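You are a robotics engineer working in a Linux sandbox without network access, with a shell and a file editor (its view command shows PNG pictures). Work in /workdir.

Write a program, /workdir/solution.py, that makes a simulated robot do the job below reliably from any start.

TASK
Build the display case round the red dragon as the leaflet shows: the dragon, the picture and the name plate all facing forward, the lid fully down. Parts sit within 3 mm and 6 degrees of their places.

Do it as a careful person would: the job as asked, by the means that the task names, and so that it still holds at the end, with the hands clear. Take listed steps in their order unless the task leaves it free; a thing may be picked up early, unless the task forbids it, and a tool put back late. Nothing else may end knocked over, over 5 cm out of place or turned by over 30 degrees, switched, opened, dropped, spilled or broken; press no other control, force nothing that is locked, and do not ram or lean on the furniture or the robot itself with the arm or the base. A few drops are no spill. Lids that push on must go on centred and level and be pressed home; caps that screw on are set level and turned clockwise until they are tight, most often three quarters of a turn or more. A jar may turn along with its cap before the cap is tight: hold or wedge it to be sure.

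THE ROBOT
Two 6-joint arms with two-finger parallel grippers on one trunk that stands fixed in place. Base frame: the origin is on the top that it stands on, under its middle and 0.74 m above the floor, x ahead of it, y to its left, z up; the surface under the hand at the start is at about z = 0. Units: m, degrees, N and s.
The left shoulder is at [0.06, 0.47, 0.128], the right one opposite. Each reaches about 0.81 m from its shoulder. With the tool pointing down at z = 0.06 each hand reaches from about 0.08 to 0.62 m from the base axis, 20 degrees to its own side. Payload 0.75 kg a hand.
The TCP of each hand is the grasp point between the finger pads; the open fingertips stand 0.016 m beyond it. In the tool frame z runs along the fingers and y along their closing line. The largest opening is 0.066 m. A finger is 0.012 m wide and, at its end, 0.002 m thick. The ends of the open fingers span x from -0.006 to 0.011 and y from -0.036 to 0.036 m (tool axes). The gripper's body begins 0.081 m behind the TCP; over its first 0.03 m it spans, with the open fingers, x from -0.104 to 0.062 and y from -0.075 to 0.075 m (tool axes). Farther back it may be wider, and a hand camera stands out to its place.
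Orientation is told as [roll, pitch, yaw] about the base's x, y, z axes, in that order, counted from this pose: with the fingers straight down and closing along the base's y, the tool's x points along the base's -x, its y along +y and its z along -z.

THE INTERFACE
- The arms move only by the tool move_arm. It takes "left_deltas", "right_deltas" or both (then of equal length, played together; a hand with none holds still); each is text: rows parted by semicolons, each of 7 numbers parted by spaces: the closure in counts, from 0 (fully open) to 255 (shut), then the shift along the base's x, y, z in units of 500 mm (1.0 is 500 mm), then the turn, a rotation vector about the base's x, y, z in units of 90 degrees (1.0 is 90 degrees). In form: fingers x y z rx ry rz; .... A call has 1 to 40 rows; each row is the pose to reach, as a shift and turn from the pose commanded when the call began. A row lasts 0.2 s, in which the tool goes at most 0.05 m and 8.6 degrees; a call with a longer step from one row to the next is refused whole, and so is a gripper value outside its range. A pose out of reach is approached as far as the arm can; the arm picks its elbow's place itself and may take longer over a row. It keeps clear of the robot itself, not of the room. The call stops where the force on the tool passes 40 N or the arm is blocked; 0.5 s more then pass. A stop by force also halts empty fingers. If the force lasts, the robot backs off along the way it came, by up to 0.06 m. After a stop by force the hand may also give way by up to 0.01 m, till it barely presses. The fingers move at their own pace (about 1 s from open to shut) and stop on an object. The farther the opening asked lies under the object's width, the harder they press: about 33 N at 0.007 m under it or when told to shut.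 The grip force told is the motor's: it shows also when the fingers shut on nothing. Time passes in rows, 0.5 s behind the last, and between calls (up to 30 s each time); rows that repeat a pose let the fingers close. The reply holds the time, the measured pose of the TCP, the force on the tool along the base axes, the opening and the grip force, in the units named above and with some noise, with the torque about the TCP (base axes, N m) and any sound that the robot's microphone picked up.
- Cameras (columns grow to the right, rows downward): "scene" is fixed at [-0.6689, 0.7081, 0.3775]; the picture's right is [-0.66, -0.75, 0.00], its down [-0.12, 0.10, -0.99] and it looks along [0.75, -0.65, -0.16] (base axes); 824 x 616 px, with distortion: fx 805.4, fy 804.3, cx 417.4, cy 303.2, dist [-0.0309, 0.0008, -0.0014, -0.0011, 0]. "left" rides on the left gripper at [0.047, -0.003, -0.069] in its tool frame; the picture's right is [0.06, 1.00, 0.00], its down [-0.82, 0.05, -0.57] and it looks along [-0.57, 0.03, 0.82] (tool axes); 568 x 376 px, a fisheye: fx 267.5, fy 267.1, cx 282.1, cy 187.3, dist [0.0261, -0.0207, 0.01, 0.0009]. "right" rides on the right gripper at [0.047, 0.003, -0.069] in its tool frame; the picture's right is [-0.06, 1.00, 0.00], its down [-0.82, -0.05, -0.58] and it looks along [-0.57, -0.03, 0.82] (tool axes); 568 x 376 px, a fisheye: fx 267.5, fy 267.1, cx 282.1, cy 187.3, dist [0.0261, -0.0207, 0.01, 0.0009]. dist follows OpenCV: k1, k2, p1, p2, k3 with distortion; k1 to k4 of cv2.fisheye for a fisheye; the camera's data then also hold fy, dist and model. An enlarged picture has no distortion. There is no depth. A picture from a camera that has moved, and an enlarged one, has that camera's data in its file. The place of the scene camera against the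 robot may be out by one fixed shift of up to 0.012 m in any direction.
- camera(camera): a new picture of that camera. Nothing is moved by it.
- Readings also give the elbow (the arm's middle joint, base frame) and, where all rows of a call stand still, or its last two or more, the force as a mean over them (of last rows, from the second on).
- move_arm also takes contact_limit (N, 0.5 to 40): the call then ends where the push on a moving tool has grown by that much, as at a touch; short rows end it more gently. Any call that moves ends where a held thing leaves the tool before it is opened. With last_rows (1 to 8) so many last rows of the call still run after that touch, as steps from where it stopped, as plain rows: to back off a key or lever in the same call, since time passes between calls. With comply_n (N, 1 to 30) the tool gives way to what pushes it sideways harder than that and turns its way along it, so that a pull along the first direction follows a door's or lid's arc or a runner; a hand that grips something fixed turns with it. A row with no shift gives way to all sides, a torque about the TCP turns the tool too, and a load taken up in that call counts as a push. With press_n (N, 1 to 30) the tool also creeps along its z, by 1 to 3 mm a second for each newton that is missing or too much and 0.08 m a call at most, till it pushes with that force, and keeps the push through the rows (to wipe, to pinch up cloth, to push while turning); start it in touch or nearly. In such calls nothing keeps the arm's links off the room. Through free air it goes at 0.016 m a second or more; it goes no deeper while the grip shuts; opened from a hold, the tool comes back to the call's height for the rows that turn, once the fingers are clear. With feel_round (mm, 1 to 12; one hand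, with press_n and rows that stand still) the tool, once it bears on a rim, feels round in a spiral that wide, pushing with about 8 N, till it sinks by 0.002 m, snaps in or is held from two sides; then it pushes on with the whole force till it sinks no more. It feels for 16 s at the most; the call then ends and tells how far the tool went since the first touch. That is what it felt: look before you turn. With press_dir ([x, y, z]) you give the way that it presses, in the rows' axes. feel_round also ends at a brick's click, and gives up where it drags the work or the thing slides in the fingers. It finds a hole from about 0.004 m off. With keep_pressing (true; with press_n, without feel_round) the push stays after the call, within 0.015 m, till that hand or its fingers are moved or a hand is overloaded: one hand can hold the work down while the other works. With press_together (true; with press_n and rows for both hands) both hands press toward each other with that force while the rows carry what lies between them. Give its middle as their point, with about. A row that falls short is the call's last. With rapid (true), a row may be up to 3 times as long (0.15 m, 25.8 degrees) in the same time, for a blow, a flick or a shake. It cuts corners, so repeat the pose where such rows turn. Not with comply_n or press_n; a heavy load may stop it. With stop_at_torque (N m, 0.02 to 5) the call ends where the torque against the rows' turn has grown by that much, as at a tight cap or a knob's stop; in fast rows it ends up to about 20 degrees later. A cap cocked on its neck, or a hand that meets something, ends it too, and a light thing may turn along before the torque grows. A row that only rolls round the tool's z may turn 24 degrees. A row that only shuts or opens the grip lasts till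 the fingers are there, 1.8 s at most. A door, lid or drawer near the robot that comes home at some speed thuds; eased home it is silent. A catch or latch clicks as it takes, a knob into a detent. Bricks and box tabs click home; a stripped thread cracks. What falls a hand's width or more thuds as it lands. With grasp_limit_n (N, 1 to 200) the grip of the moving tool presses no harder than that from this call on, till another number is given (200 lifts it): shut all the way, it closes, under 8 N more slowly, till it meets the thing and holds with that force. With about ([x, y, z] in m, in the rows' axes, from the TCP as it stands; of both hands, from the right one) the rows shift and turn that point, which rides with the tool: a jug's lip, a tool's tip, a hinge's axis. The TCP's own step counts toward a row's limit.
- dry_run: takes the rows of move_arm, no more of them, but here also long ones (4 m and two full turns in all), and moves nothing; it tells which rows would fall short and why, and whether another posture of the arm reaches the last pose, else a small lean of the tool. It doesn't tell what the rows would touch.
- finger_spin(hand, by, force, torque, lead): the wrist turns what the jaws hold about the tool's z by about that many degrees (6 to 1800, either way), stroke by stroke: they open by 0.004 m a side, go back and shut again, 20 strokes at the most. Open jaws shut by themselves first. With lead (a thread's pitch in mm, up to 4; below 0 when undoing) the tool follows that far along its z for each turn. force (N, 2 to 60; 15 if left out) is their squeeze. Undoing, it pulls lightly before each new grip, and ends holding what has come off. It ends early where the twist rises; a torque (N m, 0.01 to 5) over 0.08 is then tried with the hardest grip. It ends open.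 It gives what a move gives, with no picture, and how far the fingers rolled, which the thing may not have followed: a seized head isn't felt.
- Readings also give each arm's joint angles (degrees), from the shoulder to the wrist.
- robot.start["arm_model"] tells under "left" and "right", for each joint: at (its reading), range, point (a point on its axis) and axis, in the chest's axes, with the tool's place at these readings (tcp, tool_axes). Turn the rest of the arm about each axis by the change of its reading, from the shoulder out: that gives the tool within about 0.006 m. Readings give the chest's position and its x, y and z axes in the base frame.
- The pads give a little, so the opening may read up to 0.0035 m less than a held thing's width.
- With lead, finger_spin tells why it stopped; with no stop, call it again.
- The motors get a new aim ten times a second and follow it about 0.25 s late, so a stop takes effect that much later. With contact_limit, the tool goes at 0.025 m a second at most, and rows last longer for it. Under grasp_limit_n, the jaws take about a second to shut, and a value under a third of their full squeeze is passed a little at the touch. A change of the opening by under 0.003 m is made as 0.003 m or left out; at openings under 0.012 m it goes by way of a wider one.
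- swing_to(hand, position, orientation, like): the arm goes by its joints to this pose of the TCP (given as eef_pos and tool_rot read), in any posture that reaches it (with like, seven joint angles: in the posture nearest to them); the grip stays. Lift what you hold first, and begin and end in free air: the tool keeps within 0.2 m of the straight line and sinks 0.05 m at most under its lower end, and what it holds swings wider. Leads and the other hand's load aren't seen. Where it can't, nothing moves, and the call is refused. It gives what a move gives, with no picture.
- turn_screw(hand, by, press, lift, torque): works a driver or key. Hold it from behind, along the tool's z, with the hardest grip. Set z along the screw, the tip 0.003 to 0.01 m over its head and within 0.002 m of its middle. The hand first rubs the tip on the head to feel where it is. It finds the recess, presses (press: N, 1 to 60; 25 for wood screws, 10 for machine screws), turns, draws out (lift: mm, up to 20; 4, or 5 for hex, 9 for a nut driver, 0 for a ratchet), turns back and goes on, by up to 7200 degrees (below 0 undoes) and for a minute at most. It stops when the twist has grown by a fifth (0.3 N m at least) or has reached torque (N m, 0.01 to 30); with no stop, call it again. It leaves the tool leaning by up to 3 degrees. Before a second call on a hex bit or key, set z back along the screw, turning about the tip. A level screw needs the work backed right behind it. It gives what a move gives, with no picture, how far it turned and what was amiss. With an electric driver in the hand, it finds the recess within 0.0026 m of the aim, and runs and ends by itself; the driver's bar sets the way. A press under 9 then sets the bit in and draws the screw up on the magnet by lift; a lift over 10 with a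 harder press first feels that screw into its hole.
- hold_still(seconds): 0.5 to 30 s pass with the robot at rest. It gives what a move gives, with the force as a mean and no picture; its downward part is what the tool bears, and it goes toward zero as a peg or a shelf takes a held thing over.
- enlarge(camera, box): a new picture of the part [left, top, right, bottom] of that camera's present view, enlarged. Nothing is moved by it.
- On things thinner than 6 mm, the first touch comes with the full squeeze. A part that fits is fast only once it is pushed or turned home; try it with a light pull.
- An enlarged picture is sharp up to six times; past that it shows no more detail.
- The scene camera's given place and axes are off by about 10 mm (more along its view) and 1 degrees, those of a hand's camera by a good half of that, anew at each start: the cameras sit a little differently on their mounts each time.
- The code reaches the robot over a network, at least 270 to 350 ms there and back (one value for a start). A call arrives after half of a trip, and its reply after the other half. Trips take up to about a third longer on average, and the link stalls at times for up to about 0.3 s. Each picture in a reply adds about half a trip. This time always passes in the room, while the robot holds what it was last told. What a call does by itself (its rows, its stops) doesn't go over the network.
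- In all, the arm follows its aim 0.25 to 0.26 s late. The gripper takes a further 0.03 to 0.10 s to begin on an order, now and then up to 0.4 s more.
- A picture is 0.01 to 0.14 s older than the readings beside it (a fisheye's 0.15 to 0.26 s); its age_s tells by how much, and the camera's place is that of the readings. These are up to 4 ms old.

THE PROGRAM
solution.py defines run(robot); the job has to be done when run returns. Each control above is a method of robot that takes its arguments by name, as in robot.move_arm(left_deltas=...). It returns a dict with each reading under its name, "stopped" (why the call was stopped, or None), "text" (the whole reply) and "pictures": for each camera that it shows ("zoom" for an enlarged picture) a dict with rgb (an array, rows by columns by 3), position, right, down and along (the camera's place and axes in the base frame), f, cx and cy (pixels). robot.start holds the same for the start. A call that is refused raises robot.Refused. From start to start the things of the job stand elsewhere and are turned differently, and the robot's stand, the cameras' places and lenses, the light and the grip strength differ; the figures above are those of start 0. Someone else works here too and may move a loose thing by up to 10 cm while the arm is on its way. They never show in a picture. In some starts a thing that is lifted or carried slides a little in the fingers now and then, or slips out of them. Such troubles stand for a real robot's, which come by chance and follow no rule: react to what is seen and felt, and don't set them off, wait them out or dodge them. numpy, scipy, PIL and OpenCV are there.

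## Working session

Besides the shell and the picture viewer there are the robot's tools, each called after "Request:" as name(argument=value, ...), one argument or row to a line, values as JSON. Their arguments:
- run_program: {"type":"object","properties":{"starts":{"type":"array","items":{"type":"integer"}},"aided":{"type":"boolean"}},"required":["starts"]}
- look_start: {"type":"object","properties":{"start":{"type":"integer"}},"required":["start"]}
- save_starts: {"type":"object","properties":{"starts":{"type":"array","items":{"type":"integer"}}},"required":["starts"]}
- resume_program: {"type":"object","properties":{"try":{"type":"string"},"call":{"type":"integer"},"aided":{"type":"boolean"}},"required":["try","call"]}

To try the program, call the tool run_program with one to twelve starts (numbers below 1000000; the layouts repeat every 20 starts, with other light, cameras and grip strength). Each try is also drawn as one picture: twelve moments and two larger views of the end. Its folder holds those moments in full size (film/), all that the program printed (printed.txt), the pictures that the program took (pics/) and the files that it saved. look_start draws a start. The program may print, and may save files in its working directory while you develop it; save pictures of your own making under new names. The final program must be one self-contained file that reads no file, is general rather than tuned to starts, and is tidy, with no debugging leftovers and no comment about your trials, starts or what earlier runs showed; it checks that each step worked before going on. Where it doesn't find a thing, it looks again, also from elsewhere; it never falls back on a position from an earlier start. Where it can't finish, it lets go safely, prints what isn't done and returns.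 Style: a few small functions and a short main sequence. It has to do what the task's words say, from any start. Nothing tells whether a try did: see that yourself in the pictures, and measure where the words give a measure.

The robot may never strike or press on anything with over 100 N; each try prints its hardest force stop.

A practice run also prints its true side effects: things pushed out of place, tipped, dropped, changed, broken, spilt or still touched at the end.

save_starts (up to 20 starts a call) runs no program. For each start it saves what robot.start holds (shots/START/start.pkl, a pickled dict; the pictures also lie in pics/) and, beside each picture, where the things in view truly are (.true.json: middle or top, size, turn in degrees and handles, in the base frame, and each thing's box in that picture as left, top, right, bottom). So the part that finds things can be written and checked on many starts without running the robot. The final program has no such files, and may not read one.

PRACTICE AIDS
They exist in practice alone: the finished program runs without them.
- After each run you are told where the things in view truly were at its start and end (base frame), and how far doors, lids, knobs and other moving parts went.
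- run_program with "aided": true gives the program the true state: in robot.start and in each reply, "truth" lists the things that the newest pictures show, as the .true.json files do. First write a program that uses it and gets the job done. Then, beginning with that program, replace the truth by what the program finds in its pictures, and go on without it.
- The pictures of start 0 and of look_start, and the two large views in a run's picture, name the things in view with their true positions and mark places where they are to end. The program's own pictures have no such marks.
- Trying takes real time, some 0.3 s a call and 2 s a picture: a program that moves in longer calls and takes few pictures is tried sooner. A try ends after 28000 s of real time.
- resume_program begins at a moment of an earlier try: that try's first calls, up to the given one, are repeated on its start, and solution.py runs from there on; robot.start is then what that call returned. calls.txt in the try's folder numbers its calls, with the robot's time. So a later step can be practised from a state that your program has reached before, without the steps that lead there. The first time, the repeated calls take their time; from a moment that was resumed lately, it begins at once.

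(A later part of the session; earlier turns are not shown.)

```bash
cd /workdir; cat src/a_head.py src/b_world.py src/c_view.py src/d_fit.py src/e_arm.py
```

```text
"""Build the display case round the red dragon.

The hand cameras locate themselves on the cutting mat's grid, which calibrates each arm as it works.
Poses are 4x4 matrices in the mat's frame: origin on the table under the mat's middle, x away from
the robot, z up. Every part's own frame is upright and faces -x once the part is in its place.
"""
import contextlib
import itertools

import cv2
import numpy as np
from numpy.linalg import inv, norm
from scipy import ndimage, sparse
from scipy.sparse import csgraph
from scipy.spatial import ConvexHull
from scipy.spatial.transform import Rotation

MM = 0.001
DEG = np.pi / 180


class Failed(Exception):
    """A step didn't work."""


# ---------------------------------------------------------------- poses

def rigid(shift=(0, 0, 0), turn=(0, 0, 0)):
    """Poses from shifts and rotation vectors."""
    shift, turn = np.broadcast_arrays(np.asarray(shift, float), np.asarray(turn, float))
    pose = np.zeros(shift.shape[:-1] + (4, 4))
    pose[..., :3, :3] = Rotation.from_rotvec(turn.reshape(-1, 3).copy()).as_matrix().reshape(turn.shape + (3,))
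    pose[..., :3, 3] = shift
    pose[..., 3, 3] = 1
    return pose


def turned(axes, *degrees):
    """A turn about the named axes, the leftmost outermost."""
    return rigid(turn=Rotation.from_euler(axes.upper(), [degrees], degrees=True).as_rotvec()[0])


def raised(pose, height):
    return rigid((0, 0, height)) @ pose


def backed(tool, distance):
    return tool @ rigid((0, 0, -distance))


def offset(pose, origin):
    """Shift and rotation vector that lead from origin to pose."""
    turn = pose[..., :3, :3] @ np.swapaxes(origin[..., :3, :3], -1, -2)
    vector = Rotation.from_matrix(turn.reshape(-1, 3, 3)).as_rotvec().reshape(turn.shape[:-1])
    return np.concatenate([pose[..., :3, 3] - origin[..., :3, 3], vector], -1)


def nudged(pose, step):
    """The pose after a shift and a turn about its own origin."""
    step = np.asarray(step, float)
    moved = rigid(turn=step[..., 3:]) @ pose
    moved[..., :3, 3] = pose[..., :3, 3] + step[..., :3]
    return moved


def carry(pose, points):
    """Points given in a pose's frame, seen from outside it."""
    return points @ np.swapaxes(pose[..., :3, :3], -1, -2) + pose[..., None, :3, 3]


def unit(vectors):
    return vectors / np.maximum(norm(vectors, axis=-1, keepdims=True), 1e-12)


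def tilt(pose):
    """Angle between a pose's z axis and straight up."""
    return np.arccos(np.clip(pose[..., 2, 2], -1, 1))


# ---------------------------------------------------------------- the kit and the robot's bulk

MAT_HALF, MAT_TOP = np.array([140, 290]) * MM, 8 * MM
GRID, BOLD_LINE = 10 * MM, np.array([29.85, 29.77]) * MM
DECK, POST_TOP, CASE_X, GROOVE = 38 * MM, 138 * MM, 10 * MM, 49.5 * MM
DOWN = turned('y', 180)


def block(low, high, frame=np.eye(4), rounding=0):
    """An obstacle: a box between two corners (mm), grown by a rounding."""
    low, high = np.array(low) * MM, np.array(high) * MM
    return inv(frame @ rigid((low + high) / 2)), (high - low) / 2, rounding * MM


GROUND = [block((-2000, -2000, -100), (2000, 2000, 0)), block((-140, -290, -9), (140, 290, 8))]
LEAFLET = block((0, -300, -20), (150, 300, 310), rigid((0.155, 0, 0)) @ turned('y', 25))
RACKS = [block((-99, 150, 0), (99, 220, 32)), block((-80, -245, 0), (-60, -205, 14))]
PANE_RACKS = rigid([(x * MM, 185 * MM, MAT_TOP) for x in (90, 30, -30, -90)]) @ turned('y', -1)
LOOSE_THINGS = block((-2000, -2000, -200), (2000, 2000, 115))


def robot_blocks(base):
    """The robot's mast and the feet of its arms."""
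    mast = base @ rigid((0.008, 0, 0.09)) @ turned('y', -18.3)
    foot = [block((-17, -42, 0), (17, 42, 62), base @ turned('z', angle)) for angle in (0, 45, 90, 135)]
    arms = [block((-130, y, 0), (60, y, 30), base, 100) for y in (-470, 470)]
    return foot + arms + [block((0, 0, 0), (0, 0, 800), mast, 18), block((0, 0, 0), (0, 0, 75), base, 34)]


def hand_balls(gap):
    """Balls (x, y, z, radius) that fill the gripper, in the tool's frame."""
    balls = [(50, 0, -78, 16), (30, 0, -88, 8), (-90, 0, -118, 29), (-55, 0, -122, 24), (-12, 0, -115, 30),
             (0, 0, -150, 36), (0, 0, -195, 38)]
    balls += [(x, y, -88, 15) for x in (-11, 9) for y in range(-64, 65, 16)]
    for z, width, radius in ((14, 6, 2), (9, 8, 3), (2, 11, 4.5), (-7, 14, 6.5), (-17, 18, 8.5),
                             (-29, 22, 10), (-48, 29, 12), (-65, 23, 12)):
        balls += [(x * (width - radius), y * (gap / MM / 2 + radius), z, radius) for x in (-1, 1) for y in (-1, 1)]
    return np.array(balls) * MM


def clearance(poses, balls, blocks):
    """For each pose, the least distance from the balls that it carries to the blocks."""
    centres = carry(poses, balls[:, :3]).reshape(-1, 3).T.astype(np.float32)
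    least = np.full(centres.shape[1], np.inf, np.float32)
    for into, half, rounding in blocks:
        out = abs(np.float32(into[:3, :3]) @ centres + np.float32(into[:3, 3:])) - np.float32(half[:, None])
        least = np.minimum(least, np.sqrt((np.maximum(out, 0) ** 2).sum(0)) + np.minimum(out.max(0), 0) - rounding)
    return (least.reshape(*poses.shape[:-2], len(balls)) - balls[:, 3]).min(-1)


# ---------------------------------------------------------------- pictures

NEAR_VIEW, WIDE_VIEW = (142, 0, 426, 188), (71, 0, 497, 282)
COLOURS = {
    'dark': lambda r, g, b: [(4.2 - np.maximum(r, g)) / 2],
    'red': lambda r, g, b: [(r - g - 0.7 * (g - b) - 0.5) / 0.7],
    'white': lambda r, g, b: [(0.3 - r + b) / 0.3, (0.2 - g + r) / 0.4, (g - 4.2) / 0.8],
    'brass': lambda r, g, b: [(g - b - 0.8 * np.maximum(r - g, 0) - 0.48) / 0.6],
    'wood': lambda r, g, b: [(r - g - 0.03) / 0.4, (0.9 - r + g) / 0.3, (g - 2.8) / 0.5],
    'grey': lambda r, g, b: [(0.2 - abs(g - r)) / 0.3],
}


def camera_pose(picture):
    axes = np.array([picture['right'], picture['down'], picture['along']]).T
    return rigid(picture['position'], Rotation.from_matrix(axes).as_rotvec())


class View:
    """An undistorted picture and the pose of its camera."""

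    def __init__(self, picture, pose, hiders=()):
        self.hiders, self.likenesses = list(hiders), {}
        self.rgb = picture['rgb'].astype(np.float32)
        self.log = np.log(cv2.GaussianBlur(self.rgb, (0, 0), 1.0) + 6)
        self.focal, self.centre = picture['f'], np.array([picture['cx'], picture['cy']])
        self.pose = pose

    def project(self, points):
        local = (points - self.pose[:3, 3]) @ self.pose[:3, :3]
        return self.centre + self.focal * local[..., :2] / np.maximum(local[..., 2:], 5 * MM)

    def rays(self, pixels):
        """Lines of sight in the camera's frame."""
        flat = (pixels - self.centre) / self.focal
        return np.concatenate([flat, np.ones_like(flat[..., :1])], -1)

    def on_level(self, pixels, height):
        rays = self.rays(pixels) @ self.pose[:3, :3].T
        return self.pose[:3, 3] + rays * (height - self.pose[2, 3]) / np.minimum(rays[..., 2:], -1e-3)

    def shows(self, pixels, border=2):
        return ((pixels >= border) & (pixels < np.array(self.rgb.shape[1::-1]) - 1 - border)).all(-1)

    def likeness(self, colour):
        """How much each pixel looks like a colour, from 0 to 1."""
        if colour not in self.likenesses:
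            margins = COLOURS[colour](*np.moveaxis(self.log, -1, 0))
            self.likenesses[colour] = np.clip(0.5 + np.min(margins, axis=0), 0, 1)
        return self.likenesses[colour]

    def teal(self):
        red, green, blue = np.moveaxis(self.log, -1, 0)
        return (green - red > 0.18) & (blue - red > 0.1) & (abs(blue - green) < 0.3)


def sample(image, pixels):
    """Interpolated values at a 2-D array of pixels."""
    return cv2.remap(image, pixels.astype(np.float32), None, cv2.INTER_LINEAR, borderMode=cv2.BORDER_REPLICATE)


def grid_marks(view):
    """Points on the mat's lines: their rays, the mat axis that each one fixes, and their contrast."""
    mat = cv2.morphologyEx(view.teal().astype(np.uint8), cv2.MORPH_CLOSE, np.ones((5, 5)))
    mat = cv2.erode(mat, np.ones((9, 9)), borderValue=0) > 0
    if mat.sum() < 4000:
        raise Failed('the mat is not in view')
    grey = cv2.GaussianBlur(np.log(view.rgb @ np.float32([0.5, 0.35, 0.15]) + 10), (0, 0), 1.3)
    gy, gx = np.gradient(grey)
    (gxy, gxx), gyy = np.gradient(gx), np.gradient(gy, axis=0)
    spread = np.hypot((gxx - gyy) / 2, gxy)
    ridge = np.maximum(spread - (gxx + gyy) / 2, 1e-6)
    angle = np.arctan2(*(cv2.GaussianBlur(part * ridge, (0, 0), 2) for part in (-2 * gxy, gyy - gxx))) / 2
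    across = np.stack([np.cos(angle), np.sin(angle)], -1)
    crest = (gx * across[..., 0] + gy * across[..., 1]) / ridge
    found = mat & (abs(crest) < 0.55) & (ridge > 1.5 * np.median(spread[mat])) & (spread > 0.3 * ridge)
    pixels = np.argwhere(found)[:, ::-1] + crest[found, None] * across[found]
    spots = view.on_level(pixels, MAT_TOP)
    run = abs(view.on_level(pixels + across[found] @ [[0, 1], [-1, 0]], MAT_TOP) - spots)[:, :2]
    good = (run.min(1) < 0.45 * run.max(1)) & (unit(spots - view.pose[:3, 3])[:, 2] < -0.4)
    axis = run.argmin(1)[good]
    if np.bincount(axis, minlength=2).min() < 100:
        raise Failed('too few of the mat\'s lines are in view')
    return view.rays(pixels[good]), axis, ridge[found][good]


def search_grid(guess, rays, axis, weight, doubt):
    """The camera pose near the guess, up to whole squares, that makes the marks most periodic."""
    height = guess[2, 3] - MAT_TOP
    scales = height + np.arange(-0.2 * doubt, 0.2 * doubt, 1.5 * MM)
    shears = np.arange(-1.5 * doubt * height, 1.5 * doubt * height, 1.5 * MM)
    groups = [group[::len(group) // 500 + 1] for group in (np.flatnonzero(axis == k) for k in (0, 1))]
    best, pose = 0, guess
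    for lean in itertools.product(np.arange(-doubt, doubt + 1e-6, 1.25 * DEG), repeat=2):
        leaning, waves = nudged(guess, (0, 0, 0, *lean, 0)), []
        for k, group in enumerate(groups):
            sight = rays[group] @ leaning[:3, :3].T
            phase = 2j * np.pi / GRID * sight[:, :2] / sight[:, 2:]
            share = weight[group] / weight[group].sum()
            waves.append(np.exp(np.outer(scales, phase[:, k])) * share
                         @ np.exp(np.outer(phase[:, 1 - k], shears * (2 * k - 1))))
        power = abs(waves[0]) + abs(waves[1])
        if power.max() > best:
            best, (i, j) = power.max(), np.unravel_index(power.argmax(), power.shape)
            pose = rigid(turn=(0, 0, np.arctan2(shears[j], scales[i]))) @ leaning
            pose[:2, 3] = np.angle([wave[i, j] for wave in waves]) * GRID / (2 * np.pi)
            pose[2, 3] = np.hypot(scales[i], shears[j]) + MAT_TOP
    return pose


def locate_camera(view, doubt):
    """The camera's pose from the mat's grid, and the root of its information matrix."""
    rays, axis, contrast = grid_marks(view)
    weight = np.minimum(contrast / np.percentile(contrast, 80), 1) ** 2
    pose = search_grid(view.pose, rays, axis, weight, doubt)
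    for scale in np.array([2, 2, 1.5, 1, 1, 0.7, 0.5, 0.4, 0.3, 0.3]) * MM:
        sight, height = rays @ pose[:3, :3].T, pose[2, 3] - MAT_TOP
        slope = -sight[np.arange(len(axis)), axis] / sight[:, 2]
        place = (pose[axis, 3] + height * slope) / GRID
        miss = (place - place.round()) * GRID
        by_shift = np.eye(3)[axis] + np.outer(slope, (0, 0, 1))
        jacobian = np.hstack([by_shift, np.cross(sight, by_shift) * -height / sight[:, 2:]])
        weighted = jacobian.T * weight * unit(sight)[:, 2] ** 2 / (1 + (miss / scale) ** 2) ** 2
        pose = nudged(pose, -np.linalg.solve(weighted @ jacobian, weighted @ miss))
    on_line = abs(miss) < 0.8 * MM
    for k in (0, 1):
        mine = on_line & (axis == k)
        line = place[mine].round().astype(int) % 5
        boldness = np.bincount(line, contrast[mine], 5) / (np.bincount(line, minlength=5) + 5)
        if weight[mine].sum() < 0.7 * weight[axis == k].sum() or boldness.max() < 1.2 * np.sort(boldness)[-2]:
            raise Failed('the mat\'s grid is unclear')
        pose[k, 3] += BOLD_LINE[k] - GRID * boldness.argmax()
        pose[k, 3] += 5 * GRID * np.round((view.pose[k, 3] - pose[k, 3]) / (5 * GRID))
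    return pose, np.linalg.cholesky(weighted @ jacobian).T / (2 * MM)


def mat_middle(view):
    """Where the mat's outline best covers the teal in a view."""
    cell = 4 * MM
    x, y = np.meshgrid(np.arange(-0.5, 0.5, cell), np.arange(-0.8, 0.8, cell), indexing='ij')
    spots = np.stack([x + view.pose[0, 3], y + view.pose[1, 3], np.full_like(x, MAT_TOP)], -1)
    pixels = view.project(spots)
    table = (view.log[..., 0] - view.log[..., 2] > 0.15) & (view.rgb[..., 0] > 90)
    votes = sample(view.teal() - np.float32(0.5) * table, pixels) * view.shows(pixels)
    cover = ndimage.uniform_filter(votes, (2 * MAT_HALF / cell).round().astype(int), mode='constant')
    if cover.max() < 0.1:
        raise Failed('the mat is not in view')
    return spots.reshape(-1, 3)[cover.argmax()] * (1, 1, 0)


# ---------------------------------------------------------------- fitting shapes to pictures

class Shape:
    """Convex solids, each a colour and its corners (mm), with marks along their edges."""

    def __init__(self, solids, spacing, tolerance=0.25):
        self.colours, self.tolerance = [colour for colour, _ in solids], tolerance * MM
        self.hulls = [ConvexHull(np.array(corners) * MM) for _, corners in solids]
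        marks, owners = [], []
        for index, hull in enumerate(self.hulls):
            for (face, k), other in np.ndenumerate(hull.neighbors):
                normals = hull.equations[[face, other], :3]
                if other > face and normals[0] @ normals[1] < 0.9995:
                    start, end = hull.points[np.delete(hull.simplices[face], k)]
                    count = int(norm(end - start) / (spacing * MM)) + 1
                    marks += [(start + (end - start) * (i + 0.5) / count, end - start, *normals) for i in range(count)]
                    owners += [index] * count
        self.marks, self.owners = np.swapaxes(marks, 0, 1), np.array(owners)
        faceted = np.array([len(hull.vertices) < 70 for hull in self.hulls])[owners]
        self.creases = faceted & ((self.marks[2] * self.marks[3]).sum(-1) < 0.75)

    def hides(self, eye, points):
        """Which points lie behind the shape as seen from the eye, all in the shape's frame."""
        hidden = np.zeros(len(points), bool)
        for hull in self.hulls:
            at_eye, at_points = (spot @ hull.equations[:, :3].T + hull.equations[:, 3] + 1e-5 for spot in (eye, points))
            cross = at_eye / (at_eye - at_points + 1e-12)
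            enters = at_eye > at_points
            hidden |= np.where(enters, cross, 0).max(1) < np.where(enters, 1, cross).min(1)
        return hidden

    def edges(self, view, pose, creases, hiders):
        """The visible marks: their places, the directions across their edges (outward), their solids."""
        points, tangents, *normals = self.marks
< truncated lines 314-357 >
...or values in (place, strength))
    return np.hstack([across, np.cross(points - pose[:3, 3], across)]), place / density, strength / (1 + strength)


def fit(shape, guess, views, reaches, doubt, hiders=()):
    """The pose near the guess at which the shape's edges match the views, and the share that do.

    Reaches (mm) are the search widths, round by round; doubt is the guess's covariance.
    """
    pose, stiffness = guess, inv(doubt)
    for reach in np.array(reaches) * MM:
        found = [edge_candidates(view, shape, pose, reach, list(hiders)) for view in views]
        slopes, places, strengths = (np.vstack(values) for values in zip(*found))
        step, away = np.zeros(6), offset(pose, guess)
        for width in reach * np.array([0.6, 0.45, 0.35, 0.25, 0.2, 0.2]):
            weights = strengths * np.exp(-0.5 * ((places - (slopes @ step)[:, None]) / width) ** 2)
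            weights /= weights.sum(1, keepdims=True) + 0.2
            pull = stiffness * (2 * width) ** 2
            step = np.linalg.solve(slopes.T * weights.sum(1) @ slopes + pull,
                                   slopes.T @ (weights * places).sum(1) - pull @ away)
        pose = nudged(pose, step)
    misses = (places - (slopes @ step)[:, None]) / shape.tolerance
    hits = (np.minimum(3 * strengths, 1) * np.exp(-0.5 * misses ** 2)).max(1)
    return pose, hits.sum() / (len(hits) + 8)


def best_fit(shape, guesses, *rest):
    return max((fit(shape, guess, *rest) for guess in guesses), key=lambda found: found[1])


def spread(shift, turn, frame=np.eye(4)):
    """A pose's covariance from its doubts (mm, degrees) along a frame's axes."""
    scales = np.r_[np.broadcast_to(shift, 3) * MM, np.broadcast_to(turn, 3) * DEG]
    root = np.kron(np.eye(2), frame[:3, :3]) * scales
    return root @ root.T


def cuboid(xs, ys, zs):
    return np.array(list(itertools.product(xs, ys, zs)))


def lathe(profile, sides=16):
    """Corners of a solid of revolution with this profile of (radius, height)."""
    angles = np.arange(sides) * 2 * np.pi / sides
    return np.array([(radius * np.sin(a), radius * np.cos(a), z) for radius, z in profile for a in angles])


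def egg(middle, radii):
    return lathe([(np.sin(a), np.cos(a)) for a in np.linspace(0, np.pi, 9)], 10) * radii + middle


def finger_pair(solids, gap):
    return Shape([('dark', np.add(corners, (0, gap / MM / 2, 0)) * (1, side, 1))
                  for corners in solids for side in (1, -1)], 1 if len(solids) == 1 else 50)


FINGERTIP = [[(x, y, 15.5) for x in (8.4, -1.5) for y in (-0.1, 2)] + [(15.2, 16.2, -18), (-21.5, 5.45, -40)]]
FINGER_BULK = [[(x, y, 16.3) for x in (9.2, -2.3) for y in (-0.7, 3)]
               + [(x, y, -30) for x in (18.5, -19) for y in (3.8, 22.5)],
               [(x, y, -15) for x in (15, -12) for y in (3, 16)]
               + [(x, y, z) for x in (22, -30) for y, z in ((4, -35), (36, -28), (44, -45), (5, -70), (44, -70))]]


# ---------------------------------------------------------------- the arms

JOINTS = [0, 1, 3, 4, 5, 6]
FRICTION = np.array([0.22, 0.55, 0.5, 0.07, 0.14, 0.28]) * DEG
SAG = np.array([0, 3.2, 1.7, 7, 3, 0]) * DEG
FULL_GAP = 66 * MM


class Chain:
    """Kinematics of one arm in the robot's base frame; joint angles may be stacked."""

    def __init__(self, model, chest):
        self.points = np.array(model['point'])[JOINTS] + chest
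        self.axes = unit(np.array(model['axis'])[JOINTS])
        self.limits = np.radians(model['range'])[JOINTS]
        self.tool = rigid(np.add(model['tcp'], chest),
                          Rotation.from_matrix(np.transpose(model['tool_axes'])).as_rotvec())
        links = self.links(-np.radians(model['at'])[JOINTS])
        self.points = carry(links, self.points[:, None])[:, 0]
        self.axes = np.einsum('nij,nj->ni', links[:, :3, :3], self.axes)
        self.tool = links[-1] @ self.tool

    def links(self, angles):
        moves = rigid(self.points, angles[..., None] * self.axes) @ rigid(-self.points)
        for k in range(1, 6):
            moves[..., k, :, :] = moves[..., k - 1, :, :] @ moves[..., k, :, :]
        return moves

    def forward(self, angles):
        return self.links(angles)[..., -1, :, :] @ self.tool

    def levers(self, angles):
        """The lever arm of the hand's weight about each joint."""
        links = self.links(angles)
        weight = carry(links[..., -1, :, :] @ self.tool, np.array([[0, 0, -0.12]]))
        axes = np.einsum('...nij,nj->...ni', links[..., :3, :3], self.axes)
        return np.cross(weight - carry(links, self.points[:, None])[..., 0, :], axes)[..., 2]

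    def inverse(self, poses):
        """Joint angles, elbow up; a pose out of reach gets an elbow angle beyond its limit."""
        def angle(k, old, new):
            axis = self.axes[k]
            return np.arctan2(np.cross(old, new) @ axis, (old * new).sum(-1) - (old @ axis) * (new @ axis))

        def wrist_now():
            return carry(self.links(angles)[..., 2, :, :], self.points[4:5])[..., 0, :] - self.points[1]

        moves = poses @ inv(self.tool)
        wrist = carry(moves, self.points[4:5])[..., 0, :] - self.points[1]
        upper, fore = self.points[2] - self.points[1], self.points[4] - self.points[2]
        cosine = ((wrist ** 2).sum(-1) - upper @ upper - fore @ fore) / (2 * norm(upper) * norm(fore))
        angles = np.zeros(poses.shape[:-2] + (6,))
        angles[..., 2] = np.arccos(np.clip(cosine, -1, 1)) - angle(2, upper, fore)
        ahead = np.cross(self.axes[1], (0, 0, 1))
        in_plane = ahead * norm(wrist[..., :2], axis=-1, keepdims=True) + wrist * (0, 0, 1)
        angles[..., 1] = angle(1, wrist_now(), in_plane)
        angles[..., 0] = angle(0, ahead, wrist)
        rest = (inv(self.links(angles)[..., 2, :, :]) @ moves)[..., :3, :3]
        roll = self.axes[3] * np.sign(self.axes[3] @ self.axes[5])
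        angles[..., 4] = np.arccos(np.clip(rest @ self.axes[5] @ roll, -1, 1))
        angles[..., 3] = angle(3, np.cross(self.axes[4], self.axes[5]), rest @ self.axes[5])
        rest = (inv(self.links(angles)[..., 4, :, :]) @ moves)[..., :3, :3]
        angles[..., 5] = angle(5, self.axes[4], rest @ self.axes[4])
        return angles

    def slack(self, angles):
        """How far the joints are from their limits, a straight elbow and a straight wrist."""
        low = np.maximum(self.limits[:, 0], np.radians([-175, -104, 30, -120, 12, -175]))
        return np.minimum(angles - low, self.limits[:, 1] - angles).min(-1) - 3 * DEG


class Calibration:
    """Where a hand truly is: errors of the base, the joints' zeros, their flex and the gripper's seat."""
    SPREAD = np.r_[[30 * MM] * 3, [1 * DEG] * 3, [3 * DEG] * 6, [1.5 * DEG] * 6, [0.7 * MM] * 3, [0.3 * DEG] * 3]

    def __init__(self, chain):
        self.chain, self.base, self.errors, self.fixes = chain, np.eye(4), np.zeros(24), []

    def ends(self, errors):
        return self.base @ rigid(errors[:3], errors[3:6]), rigid(errors[18:21], errors[21:])

    def tool(self, angles, errors=None):
        errors = self.errors if errors is None else errors
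        stand, seat = self.ends(errors)
        return stand @ self.chain.forward(angles + errors[6:12] + errors[12:18] * self.chain.levers(angles)) @ seat

    def angles(self, poses):
        stand, seat = self.ends(self.errors)
        bent = self.chain.inverse(inv(stand) @ poses @ inv(seat))
        return bent - self.errors[6:12] - self.errors[12:18] * self.chain.levers(bent - self.errors[6:12])

    def add(self, angles, eye, camera, information):
        """Refit to one more located camera pose; fixes from like postures count most."""
        self.fixes.append((angles, camera, inv(information.T @ information)))
        postures, cameras, spreads = map(np.array, zip(*self.fixes))
        distance = 0.1 + np.minimum(norm(postures - angles, axis=1) * 3, 1)
        distance[:-1] += 0.2
        spreads = spreads + distance[:, None, None] ** 2 * np.diag(np.repeat([0.4 * MM, 0.1 * DEG], 3) ** 2)
        whiten = inv(np.linalg.cholesky(spreads))

        def misfit(errors):
            miss = offset(self.tool(postures, errors) @ eye, cameras)
            return np.r_[(whiten @ miss[..., None]).ravel(), errors / self.SPREAD]

        for _ in range(3):
            now = misfit(self.errors)
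            slopes = np.array([misfit(self.errors + step) - now for step in np.eye(24) * 1e-5]).T / 1e-5
            self.errors = self.errors - np.linalg.lstsq(slopes, now, rcond=None)[0]


class Hand:
    """One arm with its gripper and camera, steered by true poses in the mat's frame."""

    def __init__(self, robot, side):
        self.robot, self.side = robot, side
        self.chain = Chain(robot.start['arm_model'][side], np.array(robot.start['chest position']))
        self.read(robot.start)
        at_start = self.chain.forward(np.radians(robot.start['arm_model'][side]['at'])[JOINTS])
        self.model = Calibration(self.chain)
        self.lens = robot.start['pictures'][side]
        self.eye = self.told_eye = inv(at_start) @ camera_pose(self.lens)
        self.opening, self.load, self.hold = FULL_GAP, None, None
        self.forget_command()

    def read(self, reply):
        told = turned('zyx', *reply[self.side + '_tool_rot'][::-1]) @ DOWN
        told[:3, 3] = reply[self.side + '_eef_pos']
        self.angles = self.chain.inverse(told)
        self.gap = reply[self.side + '_finger_gap']

    def forget_command(self):
        self.drift, self.target = np.zeros(6), self.angles
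        self.command = self.aim(self.angles)

    def aim(self, angles):
        """The pose to command so that the soft, sticking joints come to rest at these angles."""
        return self.chain.forward(angles + FRICTION * self.drift - SAG * self.chain.levers(angles))

    @property
    def pose(self):
        return self.model.tool(self.angles)

    @property
    def aimed(self):
        return self.model.tool(self.target)

    @property
    def shoulder(self):
        return carry(self.model.base, self.chain.points)[1]

    def balls(self):
        own = hand_balls(max(self.gap, self.opening))
        return own if self.load is None else np.vstack([own, self.load.balls(self.hold)])

    def call(self, control, **arguments):
        try:
            return getattr(self.robot, control)(**arguments)
        except self.robot.Refused as refusal:
            raise Failed(f'{control} was refused: {refusal}') from refusal

    def send(self, aims, **options):
        closure = 255 * (1 - self.opening / FULL_GAP)
        for some in np.split(np.array(aims), range(40, len(aims), 40)):
            rows = offset(some, self.command) / np.repeat([0.5, 90 * DEG], 3)
            text = '; '.join(' '.join([f'{closure:.0f}'] + [f'{value:.6f}' for value in row]) for row in rows)
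            reply = self.call('move_arm', **{self.side + '_deltas': text}, **options)
            self.read(reply)
            self.command = some[-1]
            if reply['stopped']:
                self.forget_command()
                raise Failed(f'the {self.side} arm was stopped: {reply["stopped"]}')

    def play(self, path):
        """Move through joint angles, one row each; gives the miss at the end. A hindered arm goes back."""
        aims = [self.command]
        for angles in path:
            self.drift, self.target = np.clip(self.drift + (angles - self.target) / (0.05 * DEG), -1, 1), angles
            aims.append(self.aim(angles))
        self.send(aims[1:])
        miss = offset(self.pose, self.aimed)
        if norm(miss[:3]) > 20 * MM:
            self.send(aims[::-1])
            self.forget_command()
            raise Failed(f'the {self.side} arm fell short')
        return miss

    def fingers(self, opening, force=200):
        self.opening = opening
        self.send([self.command], grasp_limit_n=force)

    def between(self, start, end, step):
        """Joint angles from start to end, in steps that move the tool no farther than given."""
        shares = np.linspace(0, 1, 9)[:, None]
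        poses = self.chain.forward(start + shares * (end - start))
        moves = offset(poses[1:], poses[:-1]) * 8
        count = int(max(norm(moves[:, :3], axis=1).max() / step, norm(moves[:, 3:], axis=1).max() / (6.5 * DEG))) + 1
        return list(np.linspace(start, end, count + 1)[1:])

    def slide(self, goal):
        """Move along a straight line; gives the miss at the end."""
        move = offset(goal, self.aimed)
        count = int(max(norm(move[:3]) / (8 * MM), norm(move[3:]) / (6 * DEG))) + 1
        path = self.model.angles(nudged(self.aimed, np.linspace(0, move, count + 1)[1:]))
        if self.chain.slack(path).min() < -2.5 * DEG:
            raise Failed(f'the {self.side} arm cannot reach that far')
        return self.play(path)

    def approach(self, goal, lead):
        """Come to a goal close by as from a lead pose, with every joint moving, so that its friction is known."""
        end = self.model.angles(goal)
        heading = end - self.model.angles(lead)
        start = end - np.sign(heading) * np.maximum(abs(heading), 0.15 * DEG + 0.8 * FRICTION)
        return self.play([*self.between(self.target, start, 15 * MM), *np.linspace(start, end, 4)])

    def settle(self, goal, lead, tolerance):
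        """Come to a goal in free air, making up for each miss, until it is within a slowly growing tolerance (mm)."""
        for attempt in range(6):
            self.approach(nudged(goal, offset(lead, goal) / 3), lead)
            miss = self.slide(goal)
            self.command = nudged(self.command, miss * min(0.45 + norm(miss[:3]) / (10 * MM), 0.8))
            if norm(miss[:3] / MM / tolerance) < 1.25 ** attempt:
                return

    def look(self, box=NEAR_VIEW):
        picture = self.call('enlarge', camera=self.side, box=[int(edge) for edge in box])['pictures']['zoom']
        self.angles = self.chain.inverse(camera_pose(picture) @ inv(self.told_eye))
        return View(picture, self.pose @ self.eye, [(finger_pair(FINGER_BULK, self.gap), self.pose)])

    def look_at(self, point, radius):
        """An enlarged view of a ball round a point."""
        x, y, z = carry(inv(self.pose @ self.eye), point[None])[0]
        middle = unit(np.array([x, y])) * np.arctan2(np.hypot(x, y), z) * self.lens['f']
        half = np.clip(self.lens['f'] * radius / norm((x, y, z)), 45, 140) * np.array([1, 0.66])
        middle = np.clip(middle + (self.lens['cx'], self.lens['cy']), half, self.lens['rgb'].shape[1::-1] - half)
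        return self.look((*(middle - half), *(middle + half)))

    def fix(self, box=NEAR_VIEW):
        """Look, and calibrate on the mat's grid if it shows."""
        view, doubt = self.look(box), (2.5 if len(self.model.fixes) > 2 else 8.75) * DEG
        with contextlib.suppress(Failed, np.linalg.LinAlgError):
            self.model.add(self.angles, self.eye, *locate_camera(view, doubt))
            view.pose = self.pose @ self.eye
        return view
```

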